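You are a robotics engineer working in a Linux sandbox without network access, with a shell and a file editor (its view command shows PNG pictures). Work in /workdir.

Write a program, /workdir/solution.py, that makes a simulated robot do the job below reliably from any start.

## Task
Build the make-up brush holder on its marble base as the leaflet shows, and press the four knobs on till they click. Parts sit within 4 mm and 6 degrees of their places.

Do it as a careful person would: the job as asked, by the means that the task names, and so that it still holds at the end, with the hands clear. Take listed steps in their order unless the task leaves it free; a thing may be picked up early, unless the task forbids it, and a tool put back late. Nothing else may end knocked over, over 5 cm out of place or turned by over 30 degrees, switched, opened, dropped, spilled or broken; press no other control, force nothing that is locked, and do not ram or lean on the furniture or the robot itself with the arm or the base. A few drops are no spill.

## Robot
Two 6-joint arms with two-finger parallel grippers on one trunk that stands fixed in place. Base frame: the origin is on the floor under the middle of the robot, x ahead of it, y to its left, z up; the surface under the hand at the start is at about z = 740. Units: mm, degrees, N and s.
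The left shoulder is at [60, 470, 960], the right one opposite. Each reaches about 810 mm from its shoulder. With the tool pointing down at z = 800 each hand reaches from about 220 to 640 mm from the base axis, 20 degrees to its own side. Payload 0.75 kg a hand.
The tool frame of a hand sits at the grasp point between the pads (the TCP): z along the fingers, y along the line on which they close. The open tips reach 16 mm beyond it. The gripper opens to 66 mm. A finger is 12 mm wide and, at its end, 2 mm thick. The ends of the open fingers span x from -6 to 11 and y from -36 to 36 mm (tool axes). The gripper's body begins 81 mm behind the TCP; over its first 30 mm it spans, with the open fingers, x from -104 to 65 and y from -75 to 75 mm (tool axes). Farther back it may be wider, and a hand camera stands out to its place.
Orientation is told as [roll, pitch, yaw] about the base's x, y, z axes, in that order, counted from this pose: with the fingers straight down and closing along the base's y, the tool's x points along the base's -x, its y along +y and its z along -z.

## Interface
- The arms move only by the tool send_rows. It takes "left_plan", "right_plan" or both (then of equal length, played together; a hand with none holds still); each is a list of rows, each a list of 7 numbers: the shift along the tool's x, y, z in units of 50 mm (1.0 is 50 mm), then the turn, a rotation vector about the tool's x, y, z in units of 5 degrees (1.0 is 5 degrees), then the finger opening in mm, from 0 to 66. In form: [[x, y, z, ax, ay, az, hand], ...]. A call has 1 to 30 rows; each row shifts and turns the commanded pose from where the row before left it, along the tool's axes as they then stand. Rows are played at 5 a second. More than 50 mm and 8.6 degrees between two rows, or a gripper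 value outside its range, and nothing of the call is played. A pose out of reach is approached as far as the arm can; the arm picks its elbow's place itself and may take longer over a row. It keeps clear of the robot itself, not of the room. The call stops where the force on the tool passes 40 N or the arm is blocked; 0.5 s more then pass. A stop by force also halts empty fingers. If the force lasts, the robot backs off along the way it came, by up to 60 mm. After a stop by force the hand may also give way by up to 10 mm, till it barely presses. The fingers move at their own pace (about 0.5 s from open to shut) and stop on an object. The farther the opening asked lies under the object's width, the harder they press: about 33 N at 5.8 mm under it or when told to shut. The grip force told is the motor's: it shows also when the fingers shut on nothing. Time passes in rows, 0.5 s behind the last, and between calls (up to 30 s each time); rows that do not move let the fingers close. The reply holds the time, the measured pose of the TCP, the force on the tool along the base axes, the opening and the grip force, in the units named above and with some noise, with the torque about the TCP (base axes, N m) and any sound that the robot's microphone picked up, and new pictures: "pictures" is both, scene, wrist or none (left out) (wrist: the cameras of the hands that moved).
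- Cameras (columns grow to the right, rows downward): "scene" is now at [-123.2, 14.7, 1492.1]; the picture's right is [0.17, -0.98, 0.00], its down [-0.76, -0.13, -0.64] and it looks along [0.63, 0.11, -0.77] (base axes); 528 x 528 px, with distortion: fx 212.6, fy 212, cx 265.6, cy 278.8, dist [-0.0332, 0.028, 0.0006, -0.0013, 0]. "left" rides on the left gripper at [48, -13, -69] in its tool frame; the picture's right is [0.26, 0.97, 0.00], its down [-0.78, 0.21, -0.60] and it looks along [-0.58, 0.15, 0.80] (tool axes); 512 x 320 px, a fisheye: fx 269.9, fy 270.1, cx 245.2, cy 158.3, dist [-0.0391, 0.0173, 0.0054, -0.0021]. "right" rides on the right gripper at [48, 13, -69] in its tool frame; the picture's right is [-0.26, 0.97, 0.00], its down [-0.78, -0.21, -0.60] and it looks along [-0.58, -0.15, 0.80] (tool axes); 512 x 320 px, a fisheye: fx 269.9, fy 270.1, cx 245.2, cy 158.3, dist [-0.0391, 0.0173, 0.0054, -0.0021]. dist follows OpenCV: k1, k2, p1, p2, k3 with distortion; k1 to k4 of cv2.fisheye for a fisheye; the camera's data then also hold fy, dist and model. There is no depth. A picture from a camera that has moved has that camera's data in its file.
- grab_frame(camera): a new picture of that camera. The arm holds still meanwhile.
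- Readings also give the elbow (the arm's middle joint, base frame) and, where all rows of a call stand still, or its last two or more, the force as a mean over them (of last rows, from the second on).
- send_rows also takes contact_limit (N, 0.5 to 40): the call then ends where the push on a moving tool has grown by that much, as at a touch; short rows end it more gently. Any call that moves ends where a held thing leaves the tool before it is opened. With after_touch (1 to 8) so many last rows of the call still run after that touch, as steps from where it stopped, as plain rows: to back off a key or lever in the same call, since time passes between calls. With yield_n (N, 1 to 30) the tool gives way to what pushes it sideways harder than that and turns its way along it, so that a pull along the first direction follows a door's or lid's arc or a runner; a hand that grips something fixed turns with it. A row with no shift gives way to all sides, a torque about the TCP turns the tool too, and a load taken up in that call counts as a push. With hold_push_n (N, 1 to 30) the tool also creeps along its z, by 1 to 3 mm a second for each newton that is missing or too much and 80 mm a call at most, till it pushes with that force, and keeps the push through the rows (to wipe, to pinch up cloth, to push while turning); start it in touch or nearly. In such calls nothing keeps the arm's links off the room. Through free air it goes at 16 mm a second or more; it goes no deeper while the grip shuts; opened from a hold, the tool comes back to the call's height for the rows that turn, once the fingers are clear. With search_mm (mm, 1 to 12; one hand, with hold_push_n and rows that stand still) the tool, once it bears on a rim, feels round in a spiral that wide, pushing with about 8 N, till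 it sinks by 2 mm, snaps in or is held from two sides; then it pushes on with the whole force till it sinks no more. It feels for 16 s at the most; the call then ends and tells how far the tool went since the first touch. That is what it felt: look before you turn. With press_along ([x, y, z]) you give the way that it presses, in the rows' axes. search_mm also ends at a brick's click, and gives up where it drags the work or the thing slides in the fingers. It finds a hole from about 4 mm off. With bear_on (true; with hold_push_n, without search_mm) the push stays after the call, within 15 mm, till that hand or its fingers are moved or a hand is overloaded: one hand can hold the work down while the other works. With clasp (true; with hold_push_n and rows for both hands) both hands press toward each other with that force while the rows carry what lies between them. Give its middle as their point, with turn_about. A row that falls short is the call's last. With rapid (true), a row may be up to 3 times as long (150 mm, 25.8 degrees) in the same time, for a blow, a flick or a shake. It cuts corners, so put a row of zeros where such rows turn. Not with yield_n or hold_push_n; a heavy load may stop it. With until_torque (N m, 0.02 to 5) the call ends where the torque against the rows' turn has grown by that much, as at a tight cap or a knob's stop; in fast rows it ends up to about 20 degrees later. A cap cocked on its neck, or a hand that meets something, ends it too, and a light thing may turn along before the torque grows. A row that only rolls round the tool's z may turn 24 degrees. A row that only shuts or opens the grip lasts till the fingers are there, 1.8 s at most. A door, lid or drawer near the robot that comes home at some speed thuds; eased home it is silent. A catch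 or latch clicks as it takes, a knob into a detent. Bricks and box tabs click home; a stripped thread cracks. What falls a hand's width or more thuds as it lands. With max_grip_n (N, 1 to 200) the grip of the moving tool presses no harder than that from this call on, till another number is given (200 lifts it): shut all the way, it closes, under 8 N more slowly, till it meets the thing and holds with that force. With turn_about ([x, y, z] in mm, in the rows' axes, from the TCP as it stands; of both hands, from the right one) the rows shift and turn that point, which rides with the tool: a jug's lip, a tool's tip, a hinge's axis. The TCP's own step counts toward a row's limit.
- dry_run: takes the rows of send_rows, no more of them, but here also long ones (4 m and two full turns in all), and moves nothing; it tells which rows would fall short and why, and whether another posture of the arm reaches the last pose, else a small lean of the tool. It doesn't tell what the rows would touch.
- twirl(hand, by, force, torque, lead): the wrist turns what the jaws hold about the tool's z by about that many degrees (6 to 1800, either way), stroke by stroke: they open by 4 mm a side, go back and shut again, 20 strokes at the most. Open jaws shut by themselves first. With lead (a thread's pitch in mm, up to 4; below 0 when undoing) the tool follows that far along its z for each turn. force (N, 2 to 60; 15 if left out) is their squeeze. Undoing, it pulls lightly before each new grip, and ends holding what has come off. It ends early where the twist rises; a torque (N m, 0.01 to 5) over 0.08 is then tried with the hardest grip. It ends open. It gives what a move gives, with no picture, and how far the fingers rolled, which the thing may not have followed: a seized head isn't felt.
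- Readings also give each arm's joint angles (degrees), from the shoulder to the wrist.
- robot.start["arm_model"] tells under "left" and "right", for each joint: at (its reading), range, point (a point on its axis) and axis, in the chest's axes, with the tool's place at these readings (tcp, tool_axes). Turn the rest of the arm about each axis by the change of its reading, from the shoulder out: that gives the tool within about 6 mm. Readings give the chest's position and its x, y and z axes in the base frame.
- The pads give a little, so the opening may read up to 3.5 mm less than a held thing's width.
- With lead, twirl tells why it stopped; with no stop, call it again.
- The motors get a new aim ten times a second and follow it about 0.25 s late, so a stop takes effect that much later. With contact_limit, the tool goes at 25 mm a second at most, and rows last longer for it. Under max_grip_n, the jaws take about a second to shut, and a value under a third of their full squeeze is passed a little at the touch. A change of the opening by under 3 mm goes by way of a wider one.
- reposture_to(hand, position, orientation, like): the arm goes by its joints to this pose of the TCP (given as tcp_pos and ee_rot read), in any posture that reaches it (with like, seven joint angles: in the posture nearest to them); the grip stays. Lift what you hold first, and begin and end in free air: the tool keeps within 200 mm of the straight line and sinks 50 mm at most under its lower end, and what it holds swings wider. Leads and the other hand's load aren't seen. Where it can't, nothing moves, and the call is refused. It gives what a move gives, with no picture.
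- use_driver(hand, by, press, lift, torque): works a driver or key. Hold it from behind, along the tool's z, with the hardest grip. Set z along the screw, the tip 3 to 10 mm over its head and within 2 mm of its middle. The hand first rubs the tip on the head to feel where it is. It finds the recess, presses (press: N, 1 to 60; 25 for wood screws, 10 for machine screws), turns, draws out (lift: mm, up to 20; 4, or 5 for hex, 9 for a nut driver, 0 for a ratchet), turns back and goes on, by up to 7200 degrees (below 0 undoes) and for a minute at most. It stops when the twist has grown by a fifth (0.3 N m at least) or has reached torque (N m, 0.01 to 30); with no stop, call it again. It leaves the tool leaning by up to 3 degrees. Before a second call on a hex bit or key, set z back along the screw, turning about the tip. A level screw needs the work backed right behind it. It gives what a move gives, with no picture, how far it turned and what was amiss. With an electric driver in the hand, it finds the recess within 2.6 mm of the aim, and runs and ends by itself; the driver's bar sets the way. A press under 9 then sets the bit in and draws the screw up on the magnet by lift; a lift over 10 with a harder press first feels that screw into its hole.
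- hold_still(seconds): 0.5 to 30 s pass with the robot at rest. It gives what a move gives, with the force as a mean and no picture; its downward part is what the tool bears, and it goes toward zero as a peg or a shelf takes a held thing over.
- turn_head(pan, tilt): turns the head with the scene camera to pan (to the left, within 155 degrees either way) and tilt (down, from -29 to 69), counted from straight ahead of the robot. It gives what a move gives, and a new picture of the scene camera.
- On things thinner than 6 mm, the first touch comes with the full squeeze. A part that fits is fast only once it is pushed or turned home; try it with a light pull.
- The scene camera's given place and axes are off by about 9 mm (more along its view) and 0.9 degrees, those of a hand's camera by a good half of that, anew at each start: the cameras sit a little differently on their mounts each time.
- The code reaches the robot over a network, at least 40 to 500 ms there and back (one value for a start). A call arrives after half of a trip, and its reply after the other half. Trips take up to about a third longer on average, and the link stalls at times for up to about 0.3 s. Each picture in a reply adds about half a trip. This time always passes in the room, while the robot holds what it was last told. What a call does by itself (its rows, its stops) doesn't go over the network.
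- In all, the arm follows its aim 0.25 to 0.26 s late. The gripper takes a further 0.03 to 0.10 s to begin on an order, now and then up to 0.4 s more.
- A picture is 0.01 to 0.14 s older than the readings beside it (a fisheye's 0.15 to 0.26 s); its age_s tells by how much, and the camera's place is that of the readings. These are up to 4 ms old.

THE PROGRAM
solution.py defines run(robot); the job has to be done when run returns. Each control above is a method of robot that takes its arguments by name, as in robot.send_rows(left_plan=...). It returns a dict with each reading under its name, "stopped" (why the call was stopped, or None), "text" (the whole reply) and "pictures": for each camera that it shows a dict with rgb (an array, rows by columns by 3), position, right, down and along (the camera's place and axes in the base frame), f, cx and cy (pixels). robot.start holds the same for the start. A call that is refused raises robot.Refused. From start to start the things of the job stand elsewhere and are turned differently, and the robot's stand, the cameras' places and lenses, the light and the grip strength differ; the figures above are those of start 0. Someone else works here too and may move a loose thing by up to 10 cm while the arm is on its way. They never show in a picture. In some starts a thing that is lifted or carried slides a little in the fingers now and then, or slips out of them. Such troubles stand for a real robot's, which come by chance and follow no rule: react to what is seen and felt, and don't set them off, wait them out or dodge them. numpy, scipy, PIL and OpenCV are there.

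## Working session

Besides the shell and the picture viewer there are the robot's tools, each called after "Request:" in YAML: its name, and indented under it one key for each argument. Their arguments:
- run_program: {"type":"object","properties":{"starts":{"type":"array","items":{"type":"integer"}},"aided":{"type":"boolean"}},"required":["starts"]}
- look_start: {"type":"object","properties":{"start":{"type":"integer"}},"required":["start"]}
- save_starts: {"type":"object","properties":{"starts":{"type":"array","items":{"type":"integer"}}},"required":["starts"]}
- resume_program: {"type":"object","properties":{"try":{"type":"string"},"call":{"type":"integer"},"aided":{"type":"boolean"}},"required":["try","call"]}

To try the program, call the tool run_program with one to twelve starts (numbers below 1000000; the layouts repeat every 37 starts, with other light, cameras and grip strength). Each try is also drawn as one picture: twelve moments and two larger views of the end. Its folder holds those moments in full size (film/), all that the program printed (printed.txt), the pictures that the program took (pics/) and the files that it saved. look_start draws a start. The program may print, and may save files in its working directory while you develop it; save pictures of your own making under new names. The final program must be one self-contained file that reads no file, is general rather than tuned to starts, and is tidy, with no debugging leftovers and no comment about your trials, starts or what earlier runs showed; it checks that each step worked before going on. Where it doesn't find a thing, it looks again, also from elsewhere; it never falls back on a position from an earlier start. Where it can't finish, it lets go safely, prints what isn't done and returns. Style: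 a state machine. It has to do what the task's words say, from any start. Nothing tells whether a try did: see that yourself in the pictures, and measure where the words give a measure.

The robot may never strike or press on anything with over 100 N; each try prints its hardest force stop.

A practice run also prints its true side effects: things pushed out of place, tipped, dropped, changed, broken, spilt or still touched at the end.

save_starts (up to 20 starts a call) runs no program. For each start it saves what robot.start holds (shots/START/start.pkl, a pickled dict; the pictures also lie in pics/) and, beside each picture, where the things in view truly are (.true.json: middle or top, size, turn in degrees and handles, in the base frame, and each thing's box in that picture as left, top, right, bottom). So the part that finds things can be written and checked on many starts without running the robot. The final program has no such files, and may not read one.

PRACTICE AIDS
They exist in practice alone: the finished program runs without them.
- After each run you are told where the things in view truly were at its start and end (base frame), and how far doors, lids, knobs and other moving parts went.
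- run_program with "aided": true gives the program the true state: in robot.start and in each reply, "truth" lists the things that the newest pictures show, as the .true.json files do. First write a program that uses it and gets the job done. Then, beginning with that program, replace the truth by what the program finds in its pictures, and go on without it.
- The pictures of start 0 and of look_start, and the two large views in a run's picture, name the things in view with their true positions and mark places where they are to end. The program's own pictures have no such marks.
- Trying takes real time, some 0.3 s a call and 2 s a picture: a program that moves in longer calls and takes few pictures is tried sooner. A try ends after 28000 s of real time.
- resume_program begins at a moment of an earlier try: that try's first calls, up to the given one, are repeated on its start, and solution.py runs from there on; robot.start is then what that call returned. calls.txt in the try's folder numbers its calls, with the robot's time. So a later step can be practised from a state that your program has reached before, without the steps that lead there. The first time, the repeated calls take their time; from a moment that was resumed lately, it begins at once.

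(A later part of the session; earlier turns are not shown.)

```bash
cd /workdir && cat src/h_job.py tmp/dbg.py dev/build.py tmp/sub.py
```

```text
# ---------------------------------------------------------------- where the base should stand

def strain(rig, places):
    """How hard the arms find it to reach all seats of a base at these places (x, y, yaw)."""
    terms = []
    for hand, askew_cost, limit, scale in ((rig.left, -0.8, 490, 25), (rig.right, 1.1, 610, 40)):
        x, y = (places[:, :2] - hand.chain.shoulder[:2]).T
        askew = abs(wrap(places[:, 2] - np.degrees(np.arctan2(y, x)), 90))
        terms.append(np.maximum(np.hypot(x, y) + askew_cost * askew - limit, 0) / scale)
    return np.hypot(*terms)


def inset_in(outline, points):
    """How far the points lie inside a convex outline that runs anticlockwise."""
    along = unit(np.roll(outline, -1, 0) - outline)
    inward = np.c_[-along[:, 1], along[:, 0]]
    return (points @ inward.T - (outline * inward).sum(1)).min(-1)


def off_path(points, start, ends):
    """The distances of points from the lines that lead from a start to each end."""
    way = ends - start
    t = np.clip((points - start) @ way.T / (np.square(way).sum(1) + 1e-9), 0, 1)
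    return np.linalg.norm(points[:, None] - start - t[..., None] * way, axis=-1)


def plan_slide(rig, base, goal):
    """The hand and the grasp, on a free socket's wall, with which the base can be slid to the goal."""
    things, options = rig.obstacles(base), []
    path = [base.pose(), *between(base.pose(), goal, 50, 15)]
    for hand, (cost, grasp) in itertools.product(rig.hands, BASE.grasps):
        spare = min(15, *(ease(hand, T @ grasp) for T in path))
        trailing = norm((path[0] @ grasp)[:2, 3] - goal[:2, 3]) - norm(path[0][:2, 3] - goal[:2, 3])
        if spare > 1:
            options.append((cost - spare + 0.15 * trailing, len(options), hand, grasp))
    for _, _, hand, grasp in sorted(options)[:20]:
        if min(room(hand, backed(T @ grasp, back), 18, things) for T in path for back in (0, 40)) > 4:
            return hand, grasp
    return None


def base_goals(rig, base, table, knobs):
    """Poses to which the base can be slid, better than its own and best first, with the knobs in the way."""
    here = np.r_[base.place()[:2], yaw_of(base.pose())]
    places = np.array(list(itertools.product(range(250, 560, 10), range(-30, 230, 10), here[2] + np.arange(-28, 29, 7))))
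    spots = np.reshape([knob.place()[:2] for knob in knobs], (-1, 2))
    in_way = off_path(spots, here[:2], places[:, :2]) < 105
    cost = (strain(rig, places) ** 2 + np.linalg.norm(places[:, :2] - here[:2], axis=1) / 300
            + abs(places[:, 2] - here[2]) / 100 + 0.5 * in_way.sum(0))
    cost[inset_in(table, places[:, :2]) < 72] = np.inf
    fixtures = [thing for thing in rig.obstacles() if not isinstance(thing, Part)]
    rim = square(BASE_HALF, -12, np.linspace(-60, 45, 8))
    needed = min(10.0, clearance(apply(base.pose(), rim), fixtures) - 1)
    for k in np.argsort(cost)[:(cost < strain(rig, here[None])[0] ** 2 - 0.3).sum()]:
        goal = frame((*places[k, :2], base.place()[2]), yaw=places[k, 2])
        if all(clearance(apply(T, rim), fixtures, 12) >= needed for T in between(base.pose(), goal, 20, 7)[::-1]):
            yield goal, [knob for knob, near in zip(knobs, in_way[:, k]) if near]


# ---------------------------------------------------------------- the job

ORDER = [WHITE, TEAL] + [POST] * 4 + [PANE] * 4 + [FRAME] + [KNOB] * 4
SURVEY = [("left", 280, 330, 0), ("left", 280, 110, 0), ("right", 280, -330, 0), ("right", 280, -110, 0),
          ("right", 390, -220, 0), ("right", 390, -430, 0), ("right", 330, -60, 30), ("left", 390, 220, 0),
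          ("left", 330, 60, -30), ("left", 390, 430, 0), ("right", 250, -220, -40), ("right", 420, -130, 50)]


class Build:
    """The job as a state machine: each state is a method that returns the next state."""

    MOST_ATTEMPTS, MOST_SETBACKS = 14, 7

    def __init__(self, robot):
        self.rig = rig = Rig(robot)
        self.base, self.leaflet = Part(rig, BASE), rig.add("leaflet", leaflet_shape())
        self.rack, self.board = rig.add("rack", RACK), rig.add("board", BOARD)
        self.parts = [Part(rig, kind) for kind in ORDER]
        for slot, plate in enumerate(self.of(TEAL) + self.of(WHITE) + self.of(PANE)):
            plate.stow(self.rack, frame((0, 40 * slot, 13)), [1.2, 0.7, 0.3, 1.5, 0.1, 0.5])
        for y, post in zip((84, 28, -28, -84), self.of(POST)):
            post.stow(self.board, frame((0, y, 12)), [0.4, 0.4, 0.3, 0.3, 0.3, 1.0])
        self.of(FRAME)[0].stow(self.board, frame((-100, 55, 21)), [1.0, 1.0, 0.3, 0.1, 0.1, 1.0])
        self.table, self.leaflet_score = np.zeros((0, 2)), 0.5
        self.part = self.hand = self.fitter = self.trouble = None
        self.slides = self.setbacks = 0

    def run(self):
        state = self.wake
        while state:
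            try:
                state = state()
            except (Trouble, self.rig.robot.Refused) as trouble:
                self.trouble, self.setbacks = trouble, self.setbacks + 1
                if state == self.finish:
                    state = self.report
                elif state == self.give_up:
                    state = self.finish
                else:
                    state = self.recover if self.setbacks <= self.MOST_SETBACKS else self.give_up

    # What is known

    def of(self, kind):
        return [part for part in self.parts if part.kind is kind]

    def built(self, kind):
        return [part for part in self.of(kind) if part.seat is not None]

    def loose(self, kind):
        return [part for part in self.of(kind) if part.seat is None and part.found()]

    def due(self):
        """The sort of part that the leaflet asks for next."""
        return next((part.kind for part in self.parts if part.seat is None), None)

    def members(self, holder):
        return [part for part in self.parts if part.parent is holder and part.placed]

    def vacancy(self, kind, hand):
        """The next seat for a part (as poses in the base's frame), its mates and the points to watch."""
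        posts = self.built(POST)
        if kind is WHITE:
            return [frame(-GROOVE_DEPTH * UP, yaw=yaw) for yaw in QUARTERS], [], [(-37, 0, 6), (37, 0, 6), (0, 0, 40)]
        if kind is TEAL:
            white, = self.built(WHITE)
            return [white.seat @ frame(yaw=yaw) for yaw in (90, 270)], [white], [(0, 0, z) for z in (6, 40, 80)]
        if kind is FRAME:
            return [frame(POST_TOP * UP, yaw=yaw) for yaw in QUARTERS], posts, square(PITCH, 18, (PITCH,))
        free = [place for place in square(PITCH, 0, (0 if kind is PANE else PITCH,))
                if all(norm(part.seat[:2, 3] - place[:2]) > 9 for part in self.built(kind))]
        place = max(free, key=lambda place: norm(apply(self.base.pose(), place) - hand.chain.shoulder))
        if kind is POST:
            return [frame(place - SOCKET_DEPTH * UP, yaw=yaw) for yaw in QUARTERS], [], [(0, 0, 13), (0, 0, 32)]
        if kind is PANE:
            mates = [post for post in posts if norm(post.seat[:2, 3] - place[:2]) < 50]
            return [frame(place, yaw=bearing(place) + yaw) for yaw in (90, 270)], mates, [(-38, 0, 85), (38, 0, 85)]
        top = place + (POST_TOP + FRAME_HEIGHT + 1) * UP
        return [frame(top, yaw=yaw) for yaw in range(0, 360, 20)], self.built(FRAME), [(0, 0, 8), (0, 0, 25)]

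    # Looking round

    def take_in(self, hand):
        """Notes all that the hand's camera shows of the table and of the things not yet found."""
        if not hand.calibrated:
            self.rig.calibrate(hand)
        view, = self.rig.look(hand)
        colours = Colours(view, self.rig.woods)
        for holder in (self.base, self.board, self.rack):
            edged = [body for body in (holder, *self.members(holder)) if len(body.shape.rows)]
            if edged and holder.placed:
                view.fit(edged, need=0.45, least=12)
            elif edged:
                locate(colours, holder, self.members(holder), BASE_HEIGHT * (holder is self.base))
        dots = self.leaflet.shape.dots + (0, 0, TABLE_Z, 0, 0)
        for place in colours.spot(dots, lambda places: abs(places[:, 2]) < 50, self.leaflet_score)[:1]:
            self.leaflet.put(None, frame((*place[:2], TABLE_Z), yaw=place[2]), np.zeros(6))
            self.leaflet_score = colours.score(dots, place[None])[0]
        bare = np.r_[self.table, colours.table()].astype(np.float32)
        self.table = cv2.convexHull(bare)[:, 0].astype(float) if len(bare) else self.table
        self.note_knobs(colours)

    def note_knobs(self, colours):
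        taken = [knob for knob in self.of(KNOB) if knob.parent is not None]
        for xy in colours.knobs(KNOB.shape):
            on_board = self.board.placed and clearance(np.array([(*xy, TABLE_Z + 4)]), [self.board]) < 0
            place = np.array([*xy, TABLE_Z + 9 * on_board])
            others = [thing for thing in self.rig.obstacles() if thing not in self.of(KNOB) or thing in taken]
            free = [knob for knob in self.of(KNOB) if knob not in taken]
            apart = [norm(knob.place() - place) if knob.placed else 32 for knob in free]
            if free and min(apart) <= 32 and not blocked(colours.view.camera.place(), place[None] + 14 * UP, others)[0]:
                taken.append(free[int(np.argmin(apart))])
                taken[-1].put(None, frame(place), [3, 3, 0.5, 0, 0, 0])

    def missing(self):
        """What has to be found before the job can go on."""
        wanted = [self.base] + [part for part in self.parts if part.seat is None and part.kind is not KNOB]
        return [part for part in wanted if not part.found()] or (self.due() is KNOB and not self.loose(KNOB))

    def refind(self, thing):
        """Looks down on the place of a thing that may have been moved."""
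        place, yaw = thing.place(), yaw_of(thing.pose())
        hand = min((hand for hand in self.rig.hands if not hand.load), key=lambda hand: norm(hand.chain.shoulder - place))
        members = self.members(thing)
        middle = np.mean([body.place() for body in members or [thing]], 0)
        go_look(hand, middle + 20 * UP, 300, 58)
        view, = self.rig.look(hand)
        colours = Colours(view, self.rig.woods)
        if thing in self.of(KNOB):
            thing.placed = False
            self.note_knobs(colours)
        else:
            def near(places):
                return (np.linalg.norm(places[:, :2] - place[:2], axis=1) < 170) & (abs(wrap(places[:, 2] - yaw)) < 44)

            thing.placed = bool(locate(colours, thing, members, BASE_HEIGHT * (thing is self.base), near))
            if thing is self.base:
                self.note_knobs(colours)

    # The states

    def wake(self):
        for hand in self.rig.hands:
            hand.jump(rest_pose(hand))
        return self.survey

    def survey(self):
        """Looks over the table, and from further places while something is missing."""
        for number, (side, x, y, heading) in enumerate(SURVEY):
            if not self.missing() and (number > 3 or self.part):
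                return self.place_base
            hand = getattr(self.rig, side)
            hand.opening = 66.0
            travel(hand, frame((x, y, TABLE_Z + 280), hand_axes(heading)))
            self.take_in(hand)
        if self.missing():
            raise Trouble("a part was not found")
        return self.place_base

    def place_base(self):
        """Slides the base to where both arms reach all of it, unless it stands well enough."""
        rig, base = self.rig, self.base
        if strain(rig, np.array([[*base.place()[:2], yaw_of(base.pose())]]))[0] < 0.9 or self.slides > 5:
            return self.fetch
        for goal, knobs in itertools.islice(base_goals(rig, base, self.table, self.loose(KNOB)), 25):
            plan = plan_slide(rig, base, goal)
            if plan:
                self.slides += 1
                if knobs:
                    self.move_knob(knobs[0], goal)
                else:
                    self.slide_base(*plan, goal)
                return self.survey
        return self.fetch

    def slide_base(self, hand, grasp, goal):
        base = self.part = self.base
        self.hand = hand
        reach_for(hand, base, grasp, 18.0, 15)
        close_on(hand, base)
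        base.join(hand.tool)
        hand.glide(goal @ inverse(base.local), step=7, free=False)
        self.leave_base()
        self.refind(base)

    def leave_base(self):
        T = self.base.pose()
        self.base.put(None, frame((*T[:2, 3], TABLE_Z + BASE_HEIGHT), yaw=yaw_of(T)), [5, 5, 0.4, 0.15, 0.15, 6])
        let_go(self.hand)

    def move_knob(self, knob, goal):
        """Stands a knob on a free spot, off the base's way to the goal and in reach of both hands if it can."""
        rig = self.rig
        spots = TABLE_CELLS[::2, ::2].reshape(-1, 3)
        spots = spots[(inset_in(self.table, spots[:, :2]) > 30)
                      & (off_path(spots[:, :2], self.base.place()[:2], goal[None, :2, 3])[:, 0] > 145)]
        left, right = (np.linalg.norm(spots - hand.chain.shoulder, axis=1) for hand in rig.hands)
        spots = spots[np.argsort(np.maximum(left - 620, 0) + 3 * np.maximum(right - 620, 0))]
        for spot in itertools.islice((s for s in spots if clearance(s[None] + 5 * UP, rig.obstacles(knob), 60) > 45), 0, 60, 4):
            seats = [frame(spot, yaw=yaw) for yaw in range(0, 360, 40)]
            hand = max(rig.hands, key=lambda hand: plan_move(hand, knob, seats)[0])
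            _, grasp, index = plan_move(hand, knob, seats)
            if grasp is not None:
                self.part, self.hand, self.fitter = knob, hand, None
                pick(hand, knob, grasp)
                return set_down(hand, seats[index])
        raise Trouble("no free spot for a knob")

    def fetch(self):
        """Picks up the part that is due, with the hand and the grasp that suit its seat best."""
        kind = self.due()
        if kind is None:
            return self.inspect
        options = []
        for part in sorted(self.loose(kind), key=lambda part: part.parent is not self.base):
            for hand in self.rig.hands:
                seats, mates, sights = self.vacancy(kind, hand)
                score, grasp, index = plan_move(hand, part, [self.base.pose() @ seat for seat in seats])
                if grasp is not None:
                    options.append((score, part, hand, grasp, seats[index], mates, sights))
            if options and kind is not KNOB:
                break
        if not options and kind is KNOB:
            self.setbacks += 1
            self.move_knob(self.loose(KNOB)[0], self.base.pose())
            return self.fetch if self.setbacks <= self.MOST_SETBACKS else self.give_up
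        if not options:
            raise Trouble(f"the {kind.name} or its seat is out of reach")
        _, self.part, self.hand, grasp, *target = max(options, key=lambda option: option[0])
        self.fitter = None
        pick(self.hand, self.part, grasp)
        self.fitter = Fitter(self.hand, self.base, *target)
        self.rig.sounds = ""
        self.fitter.watch()
        return self.carry

    def carry(self):
        f = self.fitter
        if not f.engaged():
            travel(f.hand, f.tool(raised(f.kind.entry + 12)))
        f.look(slide=2.0)
        return self.seat

    def seat(self):
        """Makes one attempt to seat the part, and looks at what came of it."""
        f = self.fitter
        if f.attempts >= self.MOST_ATTEMPTS:
            self.trouble = f"the {f.kind.name} would not go in"
            return self.give_up
        f.attempts += 1
        ROUTINES[f.kind](f, f.attempts - 1)
        f.look(slide=0.8)
        return self.release if (clicked(self.rig) if f.kind is KNOB else f.seated()) else self.seat

    def release(self):
        f = self.fitter
        f.part.seat = f.seat
        f.part.put(self.base, f.seat, SEAT_DOUBTS.get(f.kind, LEAN_DOUBTS)[-1])
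        let_go(f.hand)
        return self.check

    def check(self):
        """Sees that the part has stayed in its seat."""
        f = self.fitter
        f.hand.grip(66.0, 2)
        views = self.rig.look(f.watcher, f.hand)
        if not confirm(views, self.base, BASE_DOUBTS):
            raise Trouble("the base is not where it was")
        if confirm_seated(views, f.part) is False:
            raise Trouble(f"the {f.part.name} does not show in its seat")
        if f.kind is TEAL:
            confirm_seated(views, f.mates[0])
        self.setbacks, self.fitter = 0, None
        return self.survey

    def recover(self):
        """After a setback: keeps what is still held, and finds the things concerned again."""
        hand, part, f = self.hand, self.part, self.fitter
        if hand and hand.load is self.base:
            self.leave_base()
        elif hand and hand.load and hand.holds(part.kind):
            if f is None:
                set_down(hand, frame((*part.place()[:2], TABLE_Z))) if part.home is None else self.put_back()
                return self.survey
            if "base" in str(self.trouble):
                self.refind(self.base)
                self.base.placed = True
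            f.watch(shun=f.watcher.camera.place())
            return self.carry
        elif hand and hand.load:
            part.put(*part.home) if part.home else part.put(None, frame((*part.place()[:2], TABLE_Z)), np.zeros(6))
            let_go(hand)
        for hand in self.rig.hands:
            if room(hand, hand.pose(), hand.width, self.rig.obstacles()) < 15:
                let_go(hand)
        if part and part.placed:
            self.refind(part.parent or part)
        self.fitter = None
        return self.survey

    def put_back(self):
        holder, local, _ = self.part.home
        set_down(self.hand, holder.pose() @ local)
        self.part.put(*self.part.home)

    def inspect(self):
        return self.finish

    def give_up(self):
        """Puts a part that is still held back where it came from."""
        hand, f = self.hand, self.fitter
        if hand and hand.load is self.base:
            self.leave_base()
        elif hand and hand.load:
            if f and f.engaged():
                f.lift(f.kind.entry + 12)
            self.put_back() if self.part.home else set_down(hand, shifted(self.base.pose(), (-100, 0, -BASE_HEIGHT)))
        return self.finish

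    def finish(self):
        for hand in self.rig.hands:
            hand.opening = 66.0 if hand.load is None else hand.opening
            rest(hand)
        return self.report

    def report(self):
        left = [part.name for part in self.parts if part.seat is None]
        print(f"Not done ({self.trouble}): " + ", ".join(left) if left else "The holder is built.")


def run(robot):
    Build(robot).run()
import pickle,time,sys,types,io,os,traceback
np.set_printoptions(precision=1,suppress=True,linewidth=200)
LOG=[];ROBOT=[None];CALL0=[0];DRY=[0];NV=[0]
_F=open('log.txt','w')
def note(*a):print(*a,file=_F,flush=True)
def ncall():return CALL0[0]+len(LOG)+DRY[0]
def now():return '[%d %.0fs]'%(ncall(),LOG[-1]['reply']['t'] if LOG else 0)
_call=Rig.call
def _logged(self,name,**a):
    r=_call(self,name,**a)
    LOG.append(dict(n=ncall()+1,name=name,args=a,reply={k:v for k,v in r.items() if k!='pictures'},aim={h.side:h.aim for h in self.hands},pose={h.side:h.pose() for h in self.hands}))
    if r.get('heard') or r['stopped']:note(now(),'HEARD',r.get('heard'),'STOP',r['stopped'])
    for h in self.hands:
        if h.load and r[h.side+'_gripper_force']<12:note(now(),'WEAK',h.load.name,r[h.side+'_gripper_force'],h.width,h.pose()[:3,3])
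    return r
Rig.call=_logged
class _P(pickle.Pickler):
    def persistent_id(self,o):
        if o is ROBOT[0]:return 'robot'
        if isinstance(o,type) and o.__module__==__name__:return 'c:'+o.__name__
        if isinstance(o,Kind):return 'c:'+[k for k in('BASE','WHITE','TEAL','POST','PANE','FRAME','KNOB') if globals()[k] is o][0]
        if isinstance(o,BaseException):return 's:'+str(o)
class _U(pickle.Unpickler):
    def persistent_load(self,i):return ROBOT[0] if i=='robot' else i[2:] if i[0]=='s' else globals()[i[2:]]
def checkpoint(obj,name):
    _P(open('ck_%04d.pkl'%ncall(),'wb')).dump((obj,name,ncall(),NV[0]))
def restore(path):
    obj,name,CALL0[0],NV[0]=_U(open(path,'rb')).load();return obj,name
_can=Hand.can_play
def _cp(self,a):
    DRY[0]+=1;ok=_can(self,a)
    if not ok:note('  dry run refused',self.side,self.chain.forward(a[-1])[:3,3])
    return ok
Hand.can_play=_cp
def variant(tag):
    os.makedirs('/tmp/var',exist_ok=True)
    for k in range(99):
        try:os.mkdir('/tmp/var/%s_%d'%(tag,k));return k
        except FileExistsError:pass
def draw(view,s=2):
    im=cv2.resize(view.pic['rgb'][...,::-1].copy(),None,fx=s,fy=s,interpolation=cv2.INTER_CUBIC)
    if view.fitted:
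        uv,n,c,share,sl=view.edges(view.fitted)
        for p,sh in zip(uv,share):cv2.circle(im,tuple(int(v) for v in ((p+.5)*s-.5)*16),10,(0,255,0) if sh>0.04 else (255,128,0),-1,cv2.LINE_AA,4)
    cv2.imwrite('v%03d.jpg'%view.nv,im[::-1,::-1])
_look=Rig.look
def _llook(self,*hands):
    vs=_look(self,*hands)
    for v,h in zip(vs,hands):v.nv=NV[0];NV[0]+=1;v.who=h.side[0];v.fitted=[];draw(v)
    return vs
Rig.look=_llook
FITS=[];SEEN=[]
_fit=View.fit
def _lfit(self,bodies,*a,**k):
    ok=_fit(self,bodies,*a,**k)
    if bodies[0].name=='tool':note('calib',ok,'%.2f'%self.support);return ok
    self.fitted+=[b for b in bodies if b not in self.fitted]
    FITS.append('%s%s%.2f/%d'%(self.who,':' if ok else '!',self.support,self.exposed));return ok
View.fit=_lfit
_confirm=confirm
def confirm(views,body,*a,**k):
    FITS.clear();r=_confirm(views,body,*a,**k)
    SEEN.append('%s %s %s;'%(body.name.split()[0][:5],{True:'',False:'ABSENT',None:'hid'}[r],' '.join(FITS)));SEEN[0]=SEEN[0] if SEEN[0][0]=='v' else 'v%d '%views[0].nv+SEEN[0]
    for v in views:draw(v)
    return r
def flush():
    if SEEN:note('      ',*SEEN);SEEN.clear()
_locate=locate
def locate(c,body,*a,**k):
    FITS.clear();r=_locate(c,body,*a,**k);draw(c.view);flush();note('   locate v%d'%c.view.nv,body.name,r,*FITS,*((body.place(),round(yaw_of(body.pose()))) if r else ()));return r
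def foff(f,p=(0,0,0)):return np.r_[apply(f.pose(),p)-p,turn_of(f.pose()[:3,:3])].round(1)
def logged(cls,name,after):
    old=getattr(cls,name)
    def new(self,*a,**k):
        r=old(self,*a,**k);flush();note(now(),name,*after(self,r,a));return r
    setattr(cls,name,new)
def spread(b,o):
    A=adjoint(inverse(b.pose()))@(b.slope()-o.slope());return np.sqrt(np.maximum(np.diag(A@b.belief.cov@A.T),0))
for _n in('look','hover','press','trace'):logged(Fitter,_n,lambda f,r,a,n=_n:(foff(f),)+((spread(f.part,f.base)[:3],*[twist_of(inverse(m.seat)@m.local) for m in f.mates[:2]]) if n=='look' else ()))
logged(Build,'note_knobs',lambda b,r,a:[k.place()[:2].round() for k in b.loose(KNOB)])
logged(Build,'slide_base',lambda b,r,a:(a[0].side,'goal',a[2][:2,3],round(yaw_of(a[2]))))
logged(Build,'move_knob',lambda b,r,a:(a[0].place(),))
_pick=pick
def pick(hand,part,g):
    note(now(),'pick',part.name,hand.side,part.place(),'tilt',round(lean_of(g@frame(R=DOWN))));_pick(hand,part,g);flush()
def wrap_state(name):
    old=getattr(Build,name)
    def new(self):
        flush();note(now(),'==',name,*([self.fitter.kind.name,self.fitter.attempts] if name in('seat','release') else []))
        if name in('fetch','carry','recover','place_base'):checkpoint(self,name)
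        try:r=old(self)
        except Exception as e:flush();note(now(),'TROUBLE',repr(e));raise
        if name=='check':flush();note('   left at',twist_of(inverse(self.part.seat)@self.part.local))
        return r
    setattr(Build,name,new)
for _n in STATES if 'STATES' in globals() else ('wake','survey','place_base','fetch','carry','seat','release','check','recover','inspect','give_up','finish','rescue'):
    if hasattr(Build,_n):wrap_state(_n)
RESUME=None
def run(robot):
    ROBOT[0]=robot
    try:
        if RESUME:
            b,name=restore(RESUME);b.wake=getattr(b,name)
            for h in b.rig.hands:h.read(robot.start)
        else:b=Build(robot)
        b.run()
    except Exception:flush();note(traceback.format_exc()[-900:]);print('CRASH')
    finally:pickle.dump(LOG,open('log.pkl','wb'));note(now(),'END cpu %.0f'%time.process_time())
import sys,glob
parts=sorted(glob.glob('/workdir/src/*.py'))
s=''.join(open(p).read() for p in parts)
open('/workdir/dev/core.py','w').write(s)
if len(sys.argv)>1:
    open('/workdir/solution.py','w').write(s+''.join('\n\n'+open(p).read() for p in sys.argv[1:] if p!='final'))
def sub(path,a,b):
    path='/workdir/'+path;s=open(path).read();assert s.count(a)>=1,(path,a);open(path,'w').write(s.replace(a,b,1))
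def cut(path,a,b,new):
    path='/workdir/'+path;s=open(path).read();i=s.index(a);j=s.index(b,i) if b else len(s);open(path,'w').write(s[:i]+new+s[j:])
```

Request:
run_program:
  starts: [0,4,19]

```text
start 0: the program ran to its end; ended at 269 s after 169 calls; force stops 0; side effects: none; picture: runs/016_start0/film.png
truly, at the start (base frame, mm): marble base middle [515.0, 76.0, 748.0], turned -106.0 degrees; pink pane middle [472.0, 420.0, 795.0], turned -9.0 degrees; pink pane middle [466.0, 381.0, 795.0], turned -9.0 degrees; pink pane middle [459.0, 341.0, 795.0], turned -9.0 degrees; pink pane middle [453.0, 302.0, 795.0], turned -9.0 degrees; white divider middle [447.0, 262.0, 793.0], turned -9.0 degrees; teal divider middle [441.0, 223.0, 793.0], turned -9.0 degrees; grooved post middle [535.0, -81.0, 808.0], turned -90.0 degrees; grooved post middle [535.0, -137.0, 808.0], turned -90.0 degrees; grooved post middle [535.0, -193.0, 808.0], turned -90.0 degrees; grooved post middle [535.0, -249.0, 808.0], turned -90.0 degrees; top frame middle [435.0, -110.0, 764.0], turned -90.0 degrees; pearl knob middle [681.0, -201.0, 749.0], turned -51.0 degrees; pearl knob middle [498.0, -310.0, 749.0], turned 68.0 degrees; pearl knob middle [336.0, 92.0, 749.0], turned -127.0 degrees; pearl knob middle [353.0, -81.0, 749.0], turned -77.0 degrees
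truly, at the end (base frame, mm): marble base middle [355.0, 67.0, 748.0], turned -104.0 degrees; pink pane middle [472.0, 420.0, 795.0], turned -9.0 degrees; pink pane middle [466.0, 381.0, 795.0], turned -9.0 degrees; pink pane middle [459.0, 341.0, 795.0], turned -9.0 degrees; pink pane middle [453.0, 302.0, 795.0], turned -9.0 degrees; white divider middle [347.0, 28.0, 758.0], turned -13.0 degrees; teal divider middle [441.0, 222.0, 793.0], turned -9.0 degrees; grooved post middle [535.0, -81.0, 808.0], turned -90.0 degrees; grooved post middle [535.0, -137.0, 808.0], turned -90.0 degrees; grooved post middle [535.0, -193.0, 808.0], turned -90.0 degrees; grooved post middle [535.0, -249.0, 808.0], turned -90.0 degrees; top frame middle [435.0, -110.0, 764.0], turned -90.0 degrees; pearl knob middle [681.0, -201.0, 749.0], turned -51.0 degrees; pearl knob middle [498.0, -310.0, 749.0], turned 68.0 degrees; pearl knob middle [281.0, -73.0, 749.0], turned 152.0 degrees; pearl knob middle [353.0, -81.0, 749.0], turned -77.0 degrees
Not done (the white divider does not show in its seat): teal divider, post, post, post, post, pink pane, pink pane, pink pane, pink pane, top frame, knob, knob, knob, knob

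start 4: the program ran to its end; ended at 238 s after 146 calls; force stops 0; side effects: bh upper is still touched; picture: runs/016_start4/film.png
truly, at the start (base frame, mm): marble base middle [401.0, 61.0, 748.0], turned 67.0 degrees; pink pane middle [306.0, 412.0, 795.0], turned 6.0 degrees; pink pane middle [310.0, 372.0, 795.0], turned 6.0 degrees; pink pane middle [314.0, 332.0, 795.0], turned 6.0 degrees; pink pane middle [318.0, 292.0, 795.0], turned 6.0 degrees; white divider middle [322.0, 253.0, 793.0], turned 6.0 degrees; teal divider middle [326.0, 213.0, 793.0], turned 6.0 degrees; grooved post middle [430.0, -88.0, 808.0], turned -91.0 degrees; grooved post middle [429.0, -144.0, 808.0], turned -91.0 degrees; grooved post middle [428.0, -200.0, 808.0], turned -91.0 degrees; grooved post middle [427.0, -256.0, 808.0], turned -91.0 degrees; top frame middle [330.0, -115.0, 764.0], turned -91.0 degrees; pearl knob middle [292.0, -223.0, 758.0], turned 46.0 degrees; pearl knob middle [520.0, -169.0, 749.0], turned -92.0 degrees; pearl knob middle [588.0, -194.0, 749.0], turned 72.0 degrees; post board middle [357.0, -170.0, 751.0], turned -91.0 degrees
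truly, at the end (base frame, mm): marble base middle [376.0, 67.0, 748.0], turned 69.0 degrees; pink pane middle [306.0, 412.0, 795.0], turned 6.0 degrees; pink pane middle [310.0, 372.0, 795.0], turned 6.0 degrees; pink pane middle [314.0, 332.0, 795.0], turned 6.0 degrees; pink pane middle [318.0, 292.0, 795.0], turned 6.0 degrees; white divider middle [383.0, 85.0, 789.0], turned -21.0 degrees; teal divider middle [372.0, 60.0, 816.0], turned 68.0 degrees; grooved post middle [430.0, -88.0, 808.0], turned -91.0 degrees; grooved post middle [429.0, -144.0, 808.0], turned -91.0 degrees; grooved post middle [428.0, -200.0, 808.0], turned -91.0 degrees; grooved post middle [427.0, -256.0, 808.0], turned -91.0 degrees; top frame middle [330.0, -115.0, 764.0], turned -91.0 degrees; pearl knob middle [292.0, -223.0, 758.0], turned 46.0 degrees; pearl knob middle [520.0, -169.0, 749.0], turned -92.0 degrees; pearl knob middle [510.0, 60.0, 749.0], turned -124.0 degrees; pearl knob middle [588.0, -194.0, 749.0], turned 72.0 degrees
Not done (no free way for the left arm): teal divider, post, post, post, post, pink pane, pink pane, pink pane, pink pane, top frame, knob, knob, knob, knob

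start 19: the program ran to its end; ended at 103 s after 91 calls; force stops 0; side effects: none; picture: runs/016_start19/film.png
truly, at the start (base frame, mm): marble base middle [320.0, 65.0, 748.0], turned 10.0 degrees; pink pane middle [455.0, 403.0, 795.0], turned -7.0 degrees; pink pane middle [451.0, 363.0, 795.0], turned -7.0 degrees; pink pane middle [446.0, 323.0, 795.0], turned -7.0 degrees; pink pane middle [441.0, 283.0, 795.0], turned -7.0 degrees; white divider middle [437.0, 244.0, 793.0], turned -7.0 degrees; teal divider middle [432.0, 204.0, 793.0], turned -7.0 degrees; grooved post middle [422.0, -75.0, 808.0], turned -75.0 degrees; grooved post middle [437.0, -130.0, 808.0], turned -75.0 degrees; grooved post middle [451.0, -184.0, 808.0], turned -75.0 degrees; grooved post middle [465.0, -238.0, 808.0], turned -75.0 degrees; top frame middle [333.0, -129.0, 764.0], turned -75.0 degrees; pearl knob middle [440.0, 39.0, 749.0], turned -118.0 degrees; pearl knob middle [317.0, -270.0, 758.0], turned -5.0 degrees; pearl knob middle [395.0, -46.0, 758.0], turned 177.0 degrees; pearl knob middle [517.0, -300.0, 749.0], turned 126.0 degrees
truly, at the end (base frame, mm): marble base middle [320.0, 65.0, 748.0], turned 10.0 degrees; pink pane middle [455.0, 403.0, 795.0], turned -7.0 degrees; pink pane middle [451.0, 363.0, 795.0], turned -7.0 degrees; pink pane middle [446.0, 323.0, 795.0], turned -7.0 degrees; pink pane middle [441.0, 283.0, 795.0], turned -7.0 degrees; white divider middle [305.0, 61.0, 792.0], turned -81.0 degrees; teal divider middle [432.0, 202.0, 793.0], turned -7.0 degrees; grooved post middle [422.0, -75.0, 808.0], turned -75.0 degrees; grooved post middle [437.0, -130.0, 808.0], turned -75.0 degrees; grooved post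 middle [451.0, -184.0, 808.0], turned -75.0 degrees; grooved post middle [465.0, -238.0, 808.0], turned -75.0 degrees; top frame middle [333.0, -129.0, 764.0], turned -75.0 degrees; pearl knob middle [317.0, -270.0, 758.0], turned -5.0 degrees; pearl knob middle [395.0, -46.0, 758.0], turned 177.0 degrees; pearl knob middle [517.0, -300.0, 749.0], turned 126.0 degrees; pane board middle [443.0, 302.0, 752.0], turned -97.0 degrees
Not done (the white divider does not show in its seat): teal divider, post, post, post, post, pink pane, pink pane, pink pane, pink pane, top frame, knob, knob, knob, knob
```

```bash
cd /workdir && cat runs/016_start0/log.txt | cut -c1-260
```

```text
[0 0s] == wake
[2 3s] == survey
calib True 0.97
   locate v0 marble base False
   locate v0 board False
   locate v0 rack True l:0.56/40 [442.4 219.1 740. ] -10
[6 6s] note_knobs [336.  93.]
   locate v1 marble base True l:0.87/49 [515.2  69.8 756.9] 163
   locate v1 board False
[9 10s] note_knobs [333.  89.] [348. -82.]
calib True 0.95
   locate v2 board False
[13 13s] note_knobs [326.  84.] [354. -79.] [ 527. -299.]
   locate v3 board True r:0.74/84 [ 550.3 -141.8  740. ] 5
[16 17s] note_knobs [328.  93.] [361. -74.] [ 527. -290.]
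[16 17s] == place_base
[16 17s] pick knob left [328.3  93.4 740. ] tilt 15
       v4 knob  l:0.48/7 l:0.48/7; knob  l:0.60/7;
[21 24s] TROUBLE Trouble('the knob is not where it was')
[21 24s] == recover
[24 28s] note_knobs [332.  91.] [346. -80.] [ 527. -290.]
[24 28s] == survey
[24 28s] == place_base
[24 28s] pick knob left [332.2  90.7 740. ] tilt 15
       v7 knob  l:0.78/6; knob  l:0.69/6;
[29 38s] TROUBLE Trouble('the knob is not where it was')
[29 38s] == recover
[35 50s] note_knobs [333.  90.] [347. -79.] [ 527. -290.]
[35 50s] == survey
[35 50s] == place_base
[35 50s] pick knob left [332.6  90.2 740. ] tilt 15
       v10 knob  l:0.54/6 l!0.35/7; knob  l:0.48/7 l:0.49/7;
[52 76s] move_knob [276.8 -70.9 740. ]
[52 76s] == survey
[52 76s] == place_base
       v12 marbl  l:0.91/42; marbl  l:0.85/33;
   locate v14 marble base True l:0.92/66 [352.4  65.9 756.9] 166
[68 100s] note_knobs [277. -71.] [349. -81.] [ 527. -290.]
[68 100s] slide_base left goal [340.  60.] 164
[68 100s] == survey
[68 100s] == place_base
[68 100s] == fetch
[68 100s] pick white divider left [444.7 260.2 752.8] tilt 0
       v15 white  l:0.61/17; white  l:0.59/18;
[78 115s] == carry
       v17 marbl  r:0.87/42 l:0.88/38; white  r:0.50/16 l:0.57/9 r:0.50/16 l:0.57/9 r:0.52/16 l:0.44/10;
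[81 120s] look [-1.3  0.5 17.  -0.1  0.1 -0.2] [0.4 0.3 0.3]
[81 120s] == seat white divider 0
[86 124s] hover [ 2.5 -0.4  8.6 -0.1 -4.  -0.2]
[87 126s] press [ 4.1  0.1  4.   0.  -4.3  0.2]
[88 130s] press [-0.5 -0.7  0.9 -0.1 -0.4 -0.2]
[89 131s] press [-0.3 -0.9  0.8 -0.1 -0.3 -0.2]
       v19 marbl  r:0.89/39 l:0.86/34; white  r:0.51/12 l:0.65/7;
[90 132s] look [ 0.3 -0.7  0.7  0.1 -0.4 -0.1] [0.4 0.3 0.4]
[90 132s] == release white divider 1
[93 136s] == check
       v21 marbl  r:0.86/44 l:0.85/52; white  r:0.58/13 l:0.55/15;
   left at [ 0.2 -0.1  0.1  1.5  0.1 -0.1]
[95 138s] == survey
[95 138s] == place_base
[95 138s] == fetch
[95 138s] pick teal divider left [439.4 223.7 752.6] tilt 0
       v23 teal  l:0.72/18; teal  l:0.74/19;
[105 152s] == carry
       v25 marbl  r:0.86/40 l:0.80/41; teal  r:0.67/10 l:0.50/10; white  r:0.35/9 l:0.33/16 r!0.36/9 l!0.34/16;
[108 158s] look [-0.1 -1.8 93.4  0.  -0.5 -0.1] [0.7 0.3 0.5] [ 0.2 -0.2  0.1  1.5  0.1 -0.2]
[108 158s] == seat teal divider 0
[110 160s] hover [-1.6  0.6 82.8 -0.1 -0.2 -0.2]
[111 162s] press [-2.5  0.4 76.9  0.1 -0.2 -0.1]
[112 163s] press [-1.4  1.4 72.4  0.2 -0.1  0.1]
[113 165s] press [-2.   0.5 42.5 -0.  -0.   0. ]
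       v27 marbl  r:0.86/40 l:0.83/30; teal  r:0.65/6 l:0.62/10; white  r:0.40/10 l!0.22/7 r:0.46/10 l!0.31/6;
[114 166s] look [-1.5  0.6 42.5  0.2 -0.2 -0.1] [0.6 0.2 0.5] [ 0.4 -0.3  0.   4.8  0.1 -0.2]
[115 168s] press [ 2.4  1.8 42.   0.2 -0.2 -0.3]
[116 170s] trace [ 7.3  0.8 38.7  0.4 -0.4 -0. ]
[117 174s] trace [ 9.3  1.  38.3  0.2 -0.4 -0. ]
[118 176s] trace [11.9  1.  37.5  0.  -0.2 -0.1]
[119 179s] press [ 3.8  0.4 38.3  0.3 -0.5 -0.3]
[120 182s] press [ 0.8 -1.   7.6  0.  -0.1 -0.2]
[121 183s] press [ 1.2  0.8  7.5  0.1 -2.  -0.1]
[122 186s] trace [ 2.   4.1  7.3  0.7 -0.9 -0.2]
[123 188s] press [ 2.   4.4  7.3  0.7 -0.8 -0.2]
[124 189s] press [ 1.6  1.6  7.3  0.4 -2.  -0. ]
[126 197s] trace [ 2.3  3.9  6.9  0.8 -0.8 -0.5]
[127 200s] press [ 2.4  4.2  6.8  0.8 -0.9 -0.4]
[128 201s] press [ 0.9  1.5  7.3  0.4 -2.  -0.2]
[130 209s] trace [ 1.7  5.5  6.8  1.  -0.5  0.6]
[131 211s] press [ 1.9  5.7  6.8  0.9 -0.7 -0.1]
       v29 marbl  r:0.69/37 l:0.84/30; teal  r:0.59/6 l:0.37/9 r:0.59/6 l!0.39/9 r:0.60/6 l!0.39/9; white ABSENT r!0.04/9 l!0.05/4 r!0.11/8 l!0.06/4;
[132 212s] TROUBLE Trouble('the white divider does not show in its seat')
[132 212s] == recover
[134 214s] == carry
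       v31 marbl  r:0.64/36 l:0.84/30; teal  r:0.37/5 l:0.42/9 r!0.36/5 l:0.45/9 r!0.36/5 l:0.43/9; white ABSENT r!0.13/9 l!0.06/4 r!0.16/9 l!0.06/4;
[135 215s] TROUBLE Trouble('the white divider does not show in its seat')
[135 215s] == recover
[137 219s] == carry
       v33 marbl  r:0.70/39 l:0.85/30; teal  r:0.74/9 l:0.42/9; white ABSENT r!0.12/6 l!0.06/4 r!0.13/6 l!0.06/4;
[138 220s] TROUBLE Trouble('the white divider does not show in its seat')
[138 220s] == recover
[140 223s] == carry
       v35 marbl  r:0.66/36 l:0.85/30; teal  r:0.43/5 l:0.43/9 r!0.40/5 l:0.43/9 r!0.40/5 l:0.43/9; white ABSENT r!0.16/9 l!0.07/4 r!0.16/9 l!0.07/4;
[141 224s] TROUBLE Trouble('the white divider does not show in its seat')
[141 224s] == recover
[143 228s] == carry
       v37 marbl  r:0.71/39 l:0.85/30; teal  r:0.73/9 l:0.44/9; white ABSENT r!0.13/6 l!0.05/4 r!0.13/6 l!0.08/3;
[144 229s] TROUBLE Trouble('the white divider does not show in its seat')
[144 229s] == recover
[146 232s] == carry
       v39 marbl  r:0.65/37 l:0.86/30; teal  r:0.42/5 l:0.40/9 r!0.42/5 l:0.43/9 r:0.42/5 l!0.39/9; white ABSENT r!0.16/9 l!0.08/4 r!0.16/9 l!0.07/4;
[147 233s] TROUBLE Trouble('the white divider does not show in its seat')
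[147 233s] == recover
[149 237s] == carry
       v41 marbl  r:0.72/39 l:0.86/30; teal  r:0.70/9 l:0.42/9; white ABSENT r!0.11/6 l!0.06/4 r!0.12/6 l!0.07/4;
[150 238s] TROUBLE Trouble('the white divider does not show in its seat')
[150 238s] == recover
[152 241s] == carry
       v43 marbl  r:0.64/36 l:0.86/30; teal  r:0.36/5 l:0.40/9 r!0.34/5 l!0.42/9 r!0.36/5 l!0.42/9; white ABSENT r!0.17/9 l!0.10/4 r!0.17/9 l!0.08/4;
[153 242s] TROUBLE Trouble('the white divider does not show in its seat')
[153 242s] == give_up
[154 248s] press [ 4.4  6.2 92.2 -0.2 -3.6 -0.3]
[165 262s] == finish
[169 269s] END cpu 11
```

```bash
cd /workdir && cat runs/016_start19/log.txt | cut -c1-260; echo; tail -n 75 runs/016_start4/log.txt | cut -c1-260
```

```text
[0 0s] == wake
[2 3s] == survey
calib True 0.96
   locate v0 marble base True l:0.90/45 [343.3  63.  757. ] -75
   locate v0 board False
   locate v0 rack True l:0.50/41 [443.2 210.9 740. ] -2
[6 6s] note_knobs [433. -50.]
   locate v1 board True l:0.76/31 [ 461.  -146.4  740. ] 20
[9 9s] note_knobs [433. -50.] [452.  47.] [ 341. -273.]
calib True 0.94
[13 12s] note_knobs [412. -33.] [449.  44.] [ 336. -265.] [ 536. -293.]
[16 16s] note_knobs [409. -40.] [449.  44.] [ 330. -271.] [ 529. -294.]
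[16 16s] == place_base
[16 16s] == fetch
[16 16s] pick white divider left [442.7 248.  753.1] tilt 0
       v4 white  l:0.60/19; white  l:0.56/20;
[27 30s] == carry
       v6 marbl  r:0.89/39 l:0.89/30; white  r:0.41/12 l!0.15/10 r:0.42/12 l!0.16/10 r:0.43/12 l!0.16/9;
[30 34s] look [ 0.7 -3.9 12.  -0.9 -0.6 -0.8] [0.8 0.8 0.8]
[30 34s] == seat white divider 0
[35 38s] hover [ 4.   1.8 10.6  0.1 -4.3  0.1]
[36 40s] press [ 2.9  1.   1.9  0.2 -4.3  0.1]
[37 43s] press [-0.2  0.1 -1.3  0.1 -0.3 -0. ]
[38 44s] press [ 1.2  0.7 -1.5  0.1 -0.4  0.1]
       v8 marbl  r:0.90/41 l:0.88/30; white  r:0.30/8 l!0.06/7 r!0.33/8 l!0.10/7 r!0.33/8 l!0.12/7;
[39 45s] look [ 2.1  0.4  0.  -0.2 -1.1 -0.2] [0.8 0.8 0.8]
[39 45s] == release white divider 1
[42 49s] == check
       v10 marbl  r:0.82/41 l:0.66/46; white ABSENT r!0.11/9 l!0.11/13 r!0.10/9 l!0.11/13;
[44 51s] TROUBLE Trouble('the white divider does not show in its seat')
[44 51s] == recover
   locate v12 marble base True l:0.68/57 [325.4  69.4 757.1] -79
[47 54s] note_knobs [407. -49.] [446.  44.] [ 330. -271.] [ 529. -294.]
[47 54s] == survey
[47 54s] == place_base
[47 54s] == fetch
[47 54s] pick teal divider left [436.2 209.3 753. ] tilt 0
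       v13 teal  l:0.68/19; teal  l:0.67/21;
[57 67s] == carry
       v15 marbl  r:0.80/43 l:0.70/31; teal  r:0.74/12 l:0.55/10; white ABSENT r!0.05/8 l!0.16/13 r!0.09/8 l!0.20/12;
[60 70s] TROUBLE Trouble('the white divider does not show in its seat')
[60 70s] == recover
[62 72s] == carry
       v17 marbl  r:0.81/44 l:0.70/31; teal  r:0.77/13 l:0.53/10; white ABSENT r!0.07/9 l!0.20/13 r!0.07/9 l!0.23/12;
[63 73s] TROUBLE Trouble('the white divider does not show in its seat')
[63 73s] == recover
[65 75s] == carry
       v19 marbl  r:0.82/42 l:0.71/31; teal  r:0.76/12 l:0.54/10; white ABSENT r!0.05/8 l!0.24/12 r!0.10/8 l!0.25/12;
[66 76s] TROUBLE Trouble('the white divider does not show in its seat')
[66 76s] == recover
[68 78s] == carry
       v21 marbl  r:0.81/44 l:0.70/31; teal  r:0.76/13 l:0.55/10; white ABSENT r!0.06/9 l!0.25/12 r!0.13/8 l!0.25/12;
[69 79s] TROUBLE Trouble('the white divider does not show in its seat')
[69 79s] == recover
[71 81s] == carry
       v23 marbl  r:0.83/42 l:0.69/31; teal  r:0.77/12 l:0.56/10; white ABSENT r!0.08/8 l!0.24/12 r!0.11/8 l!0.24/12;
[72 81s] TROUBLE Trouble('the white divider does not show in its seat')
[72 81s] == recover
[74 83s] == carry
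       v25 marbl  r:0.79/44 l:0.71/31; teal  r:0.73/13 l:0.55/10; white ABSENT r!0.08/9 l!0.25/12 r!0.08/9 l!0.26/12;
[75 84s] TROUBLE Trouble('the white divider does not show in its seat')
[75 84s] == recover
[77 86s] == carry
       v27 marbl  r:0.82/42 l:0.70/31; teal  r:0.75/12 l:0.56/10; white ABSENT r!0.09/8 l!0.24/12 r!0.08/7 l!0.24/12;
[78 87s] TROUBLE Trouble('the white divider does not show in its seat')
[78 87s] == give_up
[79 88s] press [-0.3  2.7 90.5 -0.1  0.3  0. ]
[87 98s] == finish
[91 103s] END cpu 7

       v15 marbl  r:0.89/40 l:0.89/38; white  r:0.47/13 l:0.64/10 r:0.47/12 l:0.64/10 r:0.47/12 l:0.64/10;
[65 81s] look [ 4.3 -1.3  7.3 -8.8 -4.1 -0.1] [0.4 0.2 0.4]
[65 81s] == seat white divider 2
[70 86s] hover [ 3.4 -1.7  9.5 -0.  -4.1 -0. ]
[71 87s] press [ 3.5 -2.7  7.2 -0.2 -4.1 -0.3]
       v17 marbl  r:0.88/40 l:0.89/37; white  r:0.35/13 l:0.62/9 r!0.35/13 l:0.60/9 r!0.35/13 l:0.59/9;
[72 88s] look [ 3.3 -2.5  7.3  0.2 -3.8 -0.2] [0.4 0.2 0.4]
[72 88s] == seat white divider 3
[73 89s] hover [ 3.3  2.   9.6  7.7 -4.1  0.2]
[74 91s] press [ 3.7  1.7  7.7  7.8 -4.3  0.2]
[75 93s] press [ 3.8 -0.   3.9  7.9 -4.2  0.1]
[77 100s] press [-0.7 -0.3  1.1 -0.  -0.1 -0.1]
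[78 102s] press [-0.5 -0.7  0.9 -0.  -0.   0. ]
       v19 marbl  r:0.90/38 l:0.88/36; white  r:0.30/8 l:0.48/7 r!0.30/8 l:0.48/7 r!0.29/8 l:0.48/7;
[79 102s] look [-0.3 -0.6  0.3  0.1  0.3  0. ] [0.5 0.3 0.6]
[79 102s] == release white divider 4
[82 106s] == check
       v21 marbl  r:0.84/42 l:0.65/52; white  r:0.46/9 l:0.36/18 r:0.47/8 l!0.36/18;
   left at [  0.2  -0.1   0.1 -19.7   0.   -0.1]
[84 109s] == survey
[84 109s] == place_base
[84 109s] == fetch
[84 109s] pick teal divider left [323.3 210.2 752.6] tilt 0
       v23 teal  l:0.67/17; teal  l:0.63/21;
[94 121s] == carry
       v25 marbl  r:0.85/42 l:0.74/36; teal  r:0.74/13 l:0.50/10; white  r:0.41/8 l:0.38/11 r!0.41/8 l!0.38/11;
[97 125s] look [ 0.9  1.  91.2  0.4 -0.5 -0. ] [0.4 0.3 0.4] [  0.1  -0.1   0.1 -19.7   0.   -0.1]
[97 125s] == seat teal divider 0
[98 126s] hover [10.4 -0.4 82.1  0.  -0.1 -0.2]
[99 128s] press [ 9.4 -0.7 78.  -0.4  0.1  0.3]
[100 129s] press [ 9.2 -0.4 72.4 -0.2  0.1  0.3]
[101 131s] press [ 9.1  0.3 41.6  0.2 -0.1 -0.2]
       v27 marbl  r:0.87/40 l:0.74/33; teal  r:0.70/10 l:0.34/10 r:0.72/9 l!0.34/10 r:0.72/9 l!0.34/10; white  r:0.49/5 l:0.32/6 r!0.35/3 l!0.31/6;
[102 132s] look [ 9.2  0.4 41.4  0.1 -0.  -0.2] [0.4 0.2 0.4] [  0.   -0.1   0.1 -21.1  -0.1   0. ]
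[103 134s] press [10.7  0.6 41.9  0.1 -0.   0. ]
[104 137s] trace [14.6 -0.1 36.5 -0.1 -0.1 -0.1]
[105 140s] press [-1.1 -1.6 39.6 -0.6  0.1  0.3]
[106 143s] press [-9.3 -1.9 18.5 -1.1  0.9 -0.4]
[107 145s] press [-10.1  -1.8  16.7  -1.2  -1.   -0.2]
[108 148s] trace [-15.8  -1.3  12.   -1.5   0.9  -1.3]
[109 151s] press [-18.1  -0.6   9.4  -1.6   1.2  -1.8]
[110 154s] press [-12.7   1.4  11.   -0.9  -1.   -1.2]
[112 162s] trace [-14.7   0.6   9.   -1.    0.9  -0.8]
[113 165s] press [-15.5   0.5   7.7  -1.2   1.1  -1.1]
[114 168s] press [-13.1   1.9   8.7  -0.5  -0.7  -1.2]
[116 175s] trace [-14.3   1.    6.8  -1.1   1.1  -0.8]
[117 178s] press [-14.7   0.7   6.3  -1.    1.2  -1. ]
       v29 marbl  r:0.48/37 l:0.63/29 r:0.87/38 l:0.82/28; teal ABSENT r!0.20/9 l!0.08/10 r!0.19/9 l!0.11/9 r!0.19/9 l!0.16/6;
[118 179s] TROUBLE Trouble('the teal divider does not show in the fingers')
[118 179s] == recover
[120 181s] == carry
[122 186s] TROUBLE Trouble('no free way for the left arm')
[122 186s] == recover
[124 190s] == carry
[126 193s] TROUBLE Trouble('no free way for the left arm')
[126 193s] == recover
[128 198s] == carry
[130 201s] TROUBLE Trouble('no free way for the left arm')
[130 201s] == recover
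[132 207s] == carry
[134 212s] TROUBLE Trouble('no free way for the left arm')
[134 212s] == recover
[136 216s] == carry
[138 219s] TROUBLE Trouble('no free way for the left arm')
[138 219s] == recover
[140 223s] == carry
[142 227s] TROUBLE Trouble('no free way for the left arm')
[142 227s] == recover
[144 232s] == carry
[146 238s] TROUBLE Trouble('no free way for the left arm')
[146 238s] == give_up
[146 238s] TROUBLE Trouble('no free way for the left arm')
[146 238s] == finish
[146 238s] TROUBLE Trouble('no free way for the left arm')
[146 238s] END cpu 8
```

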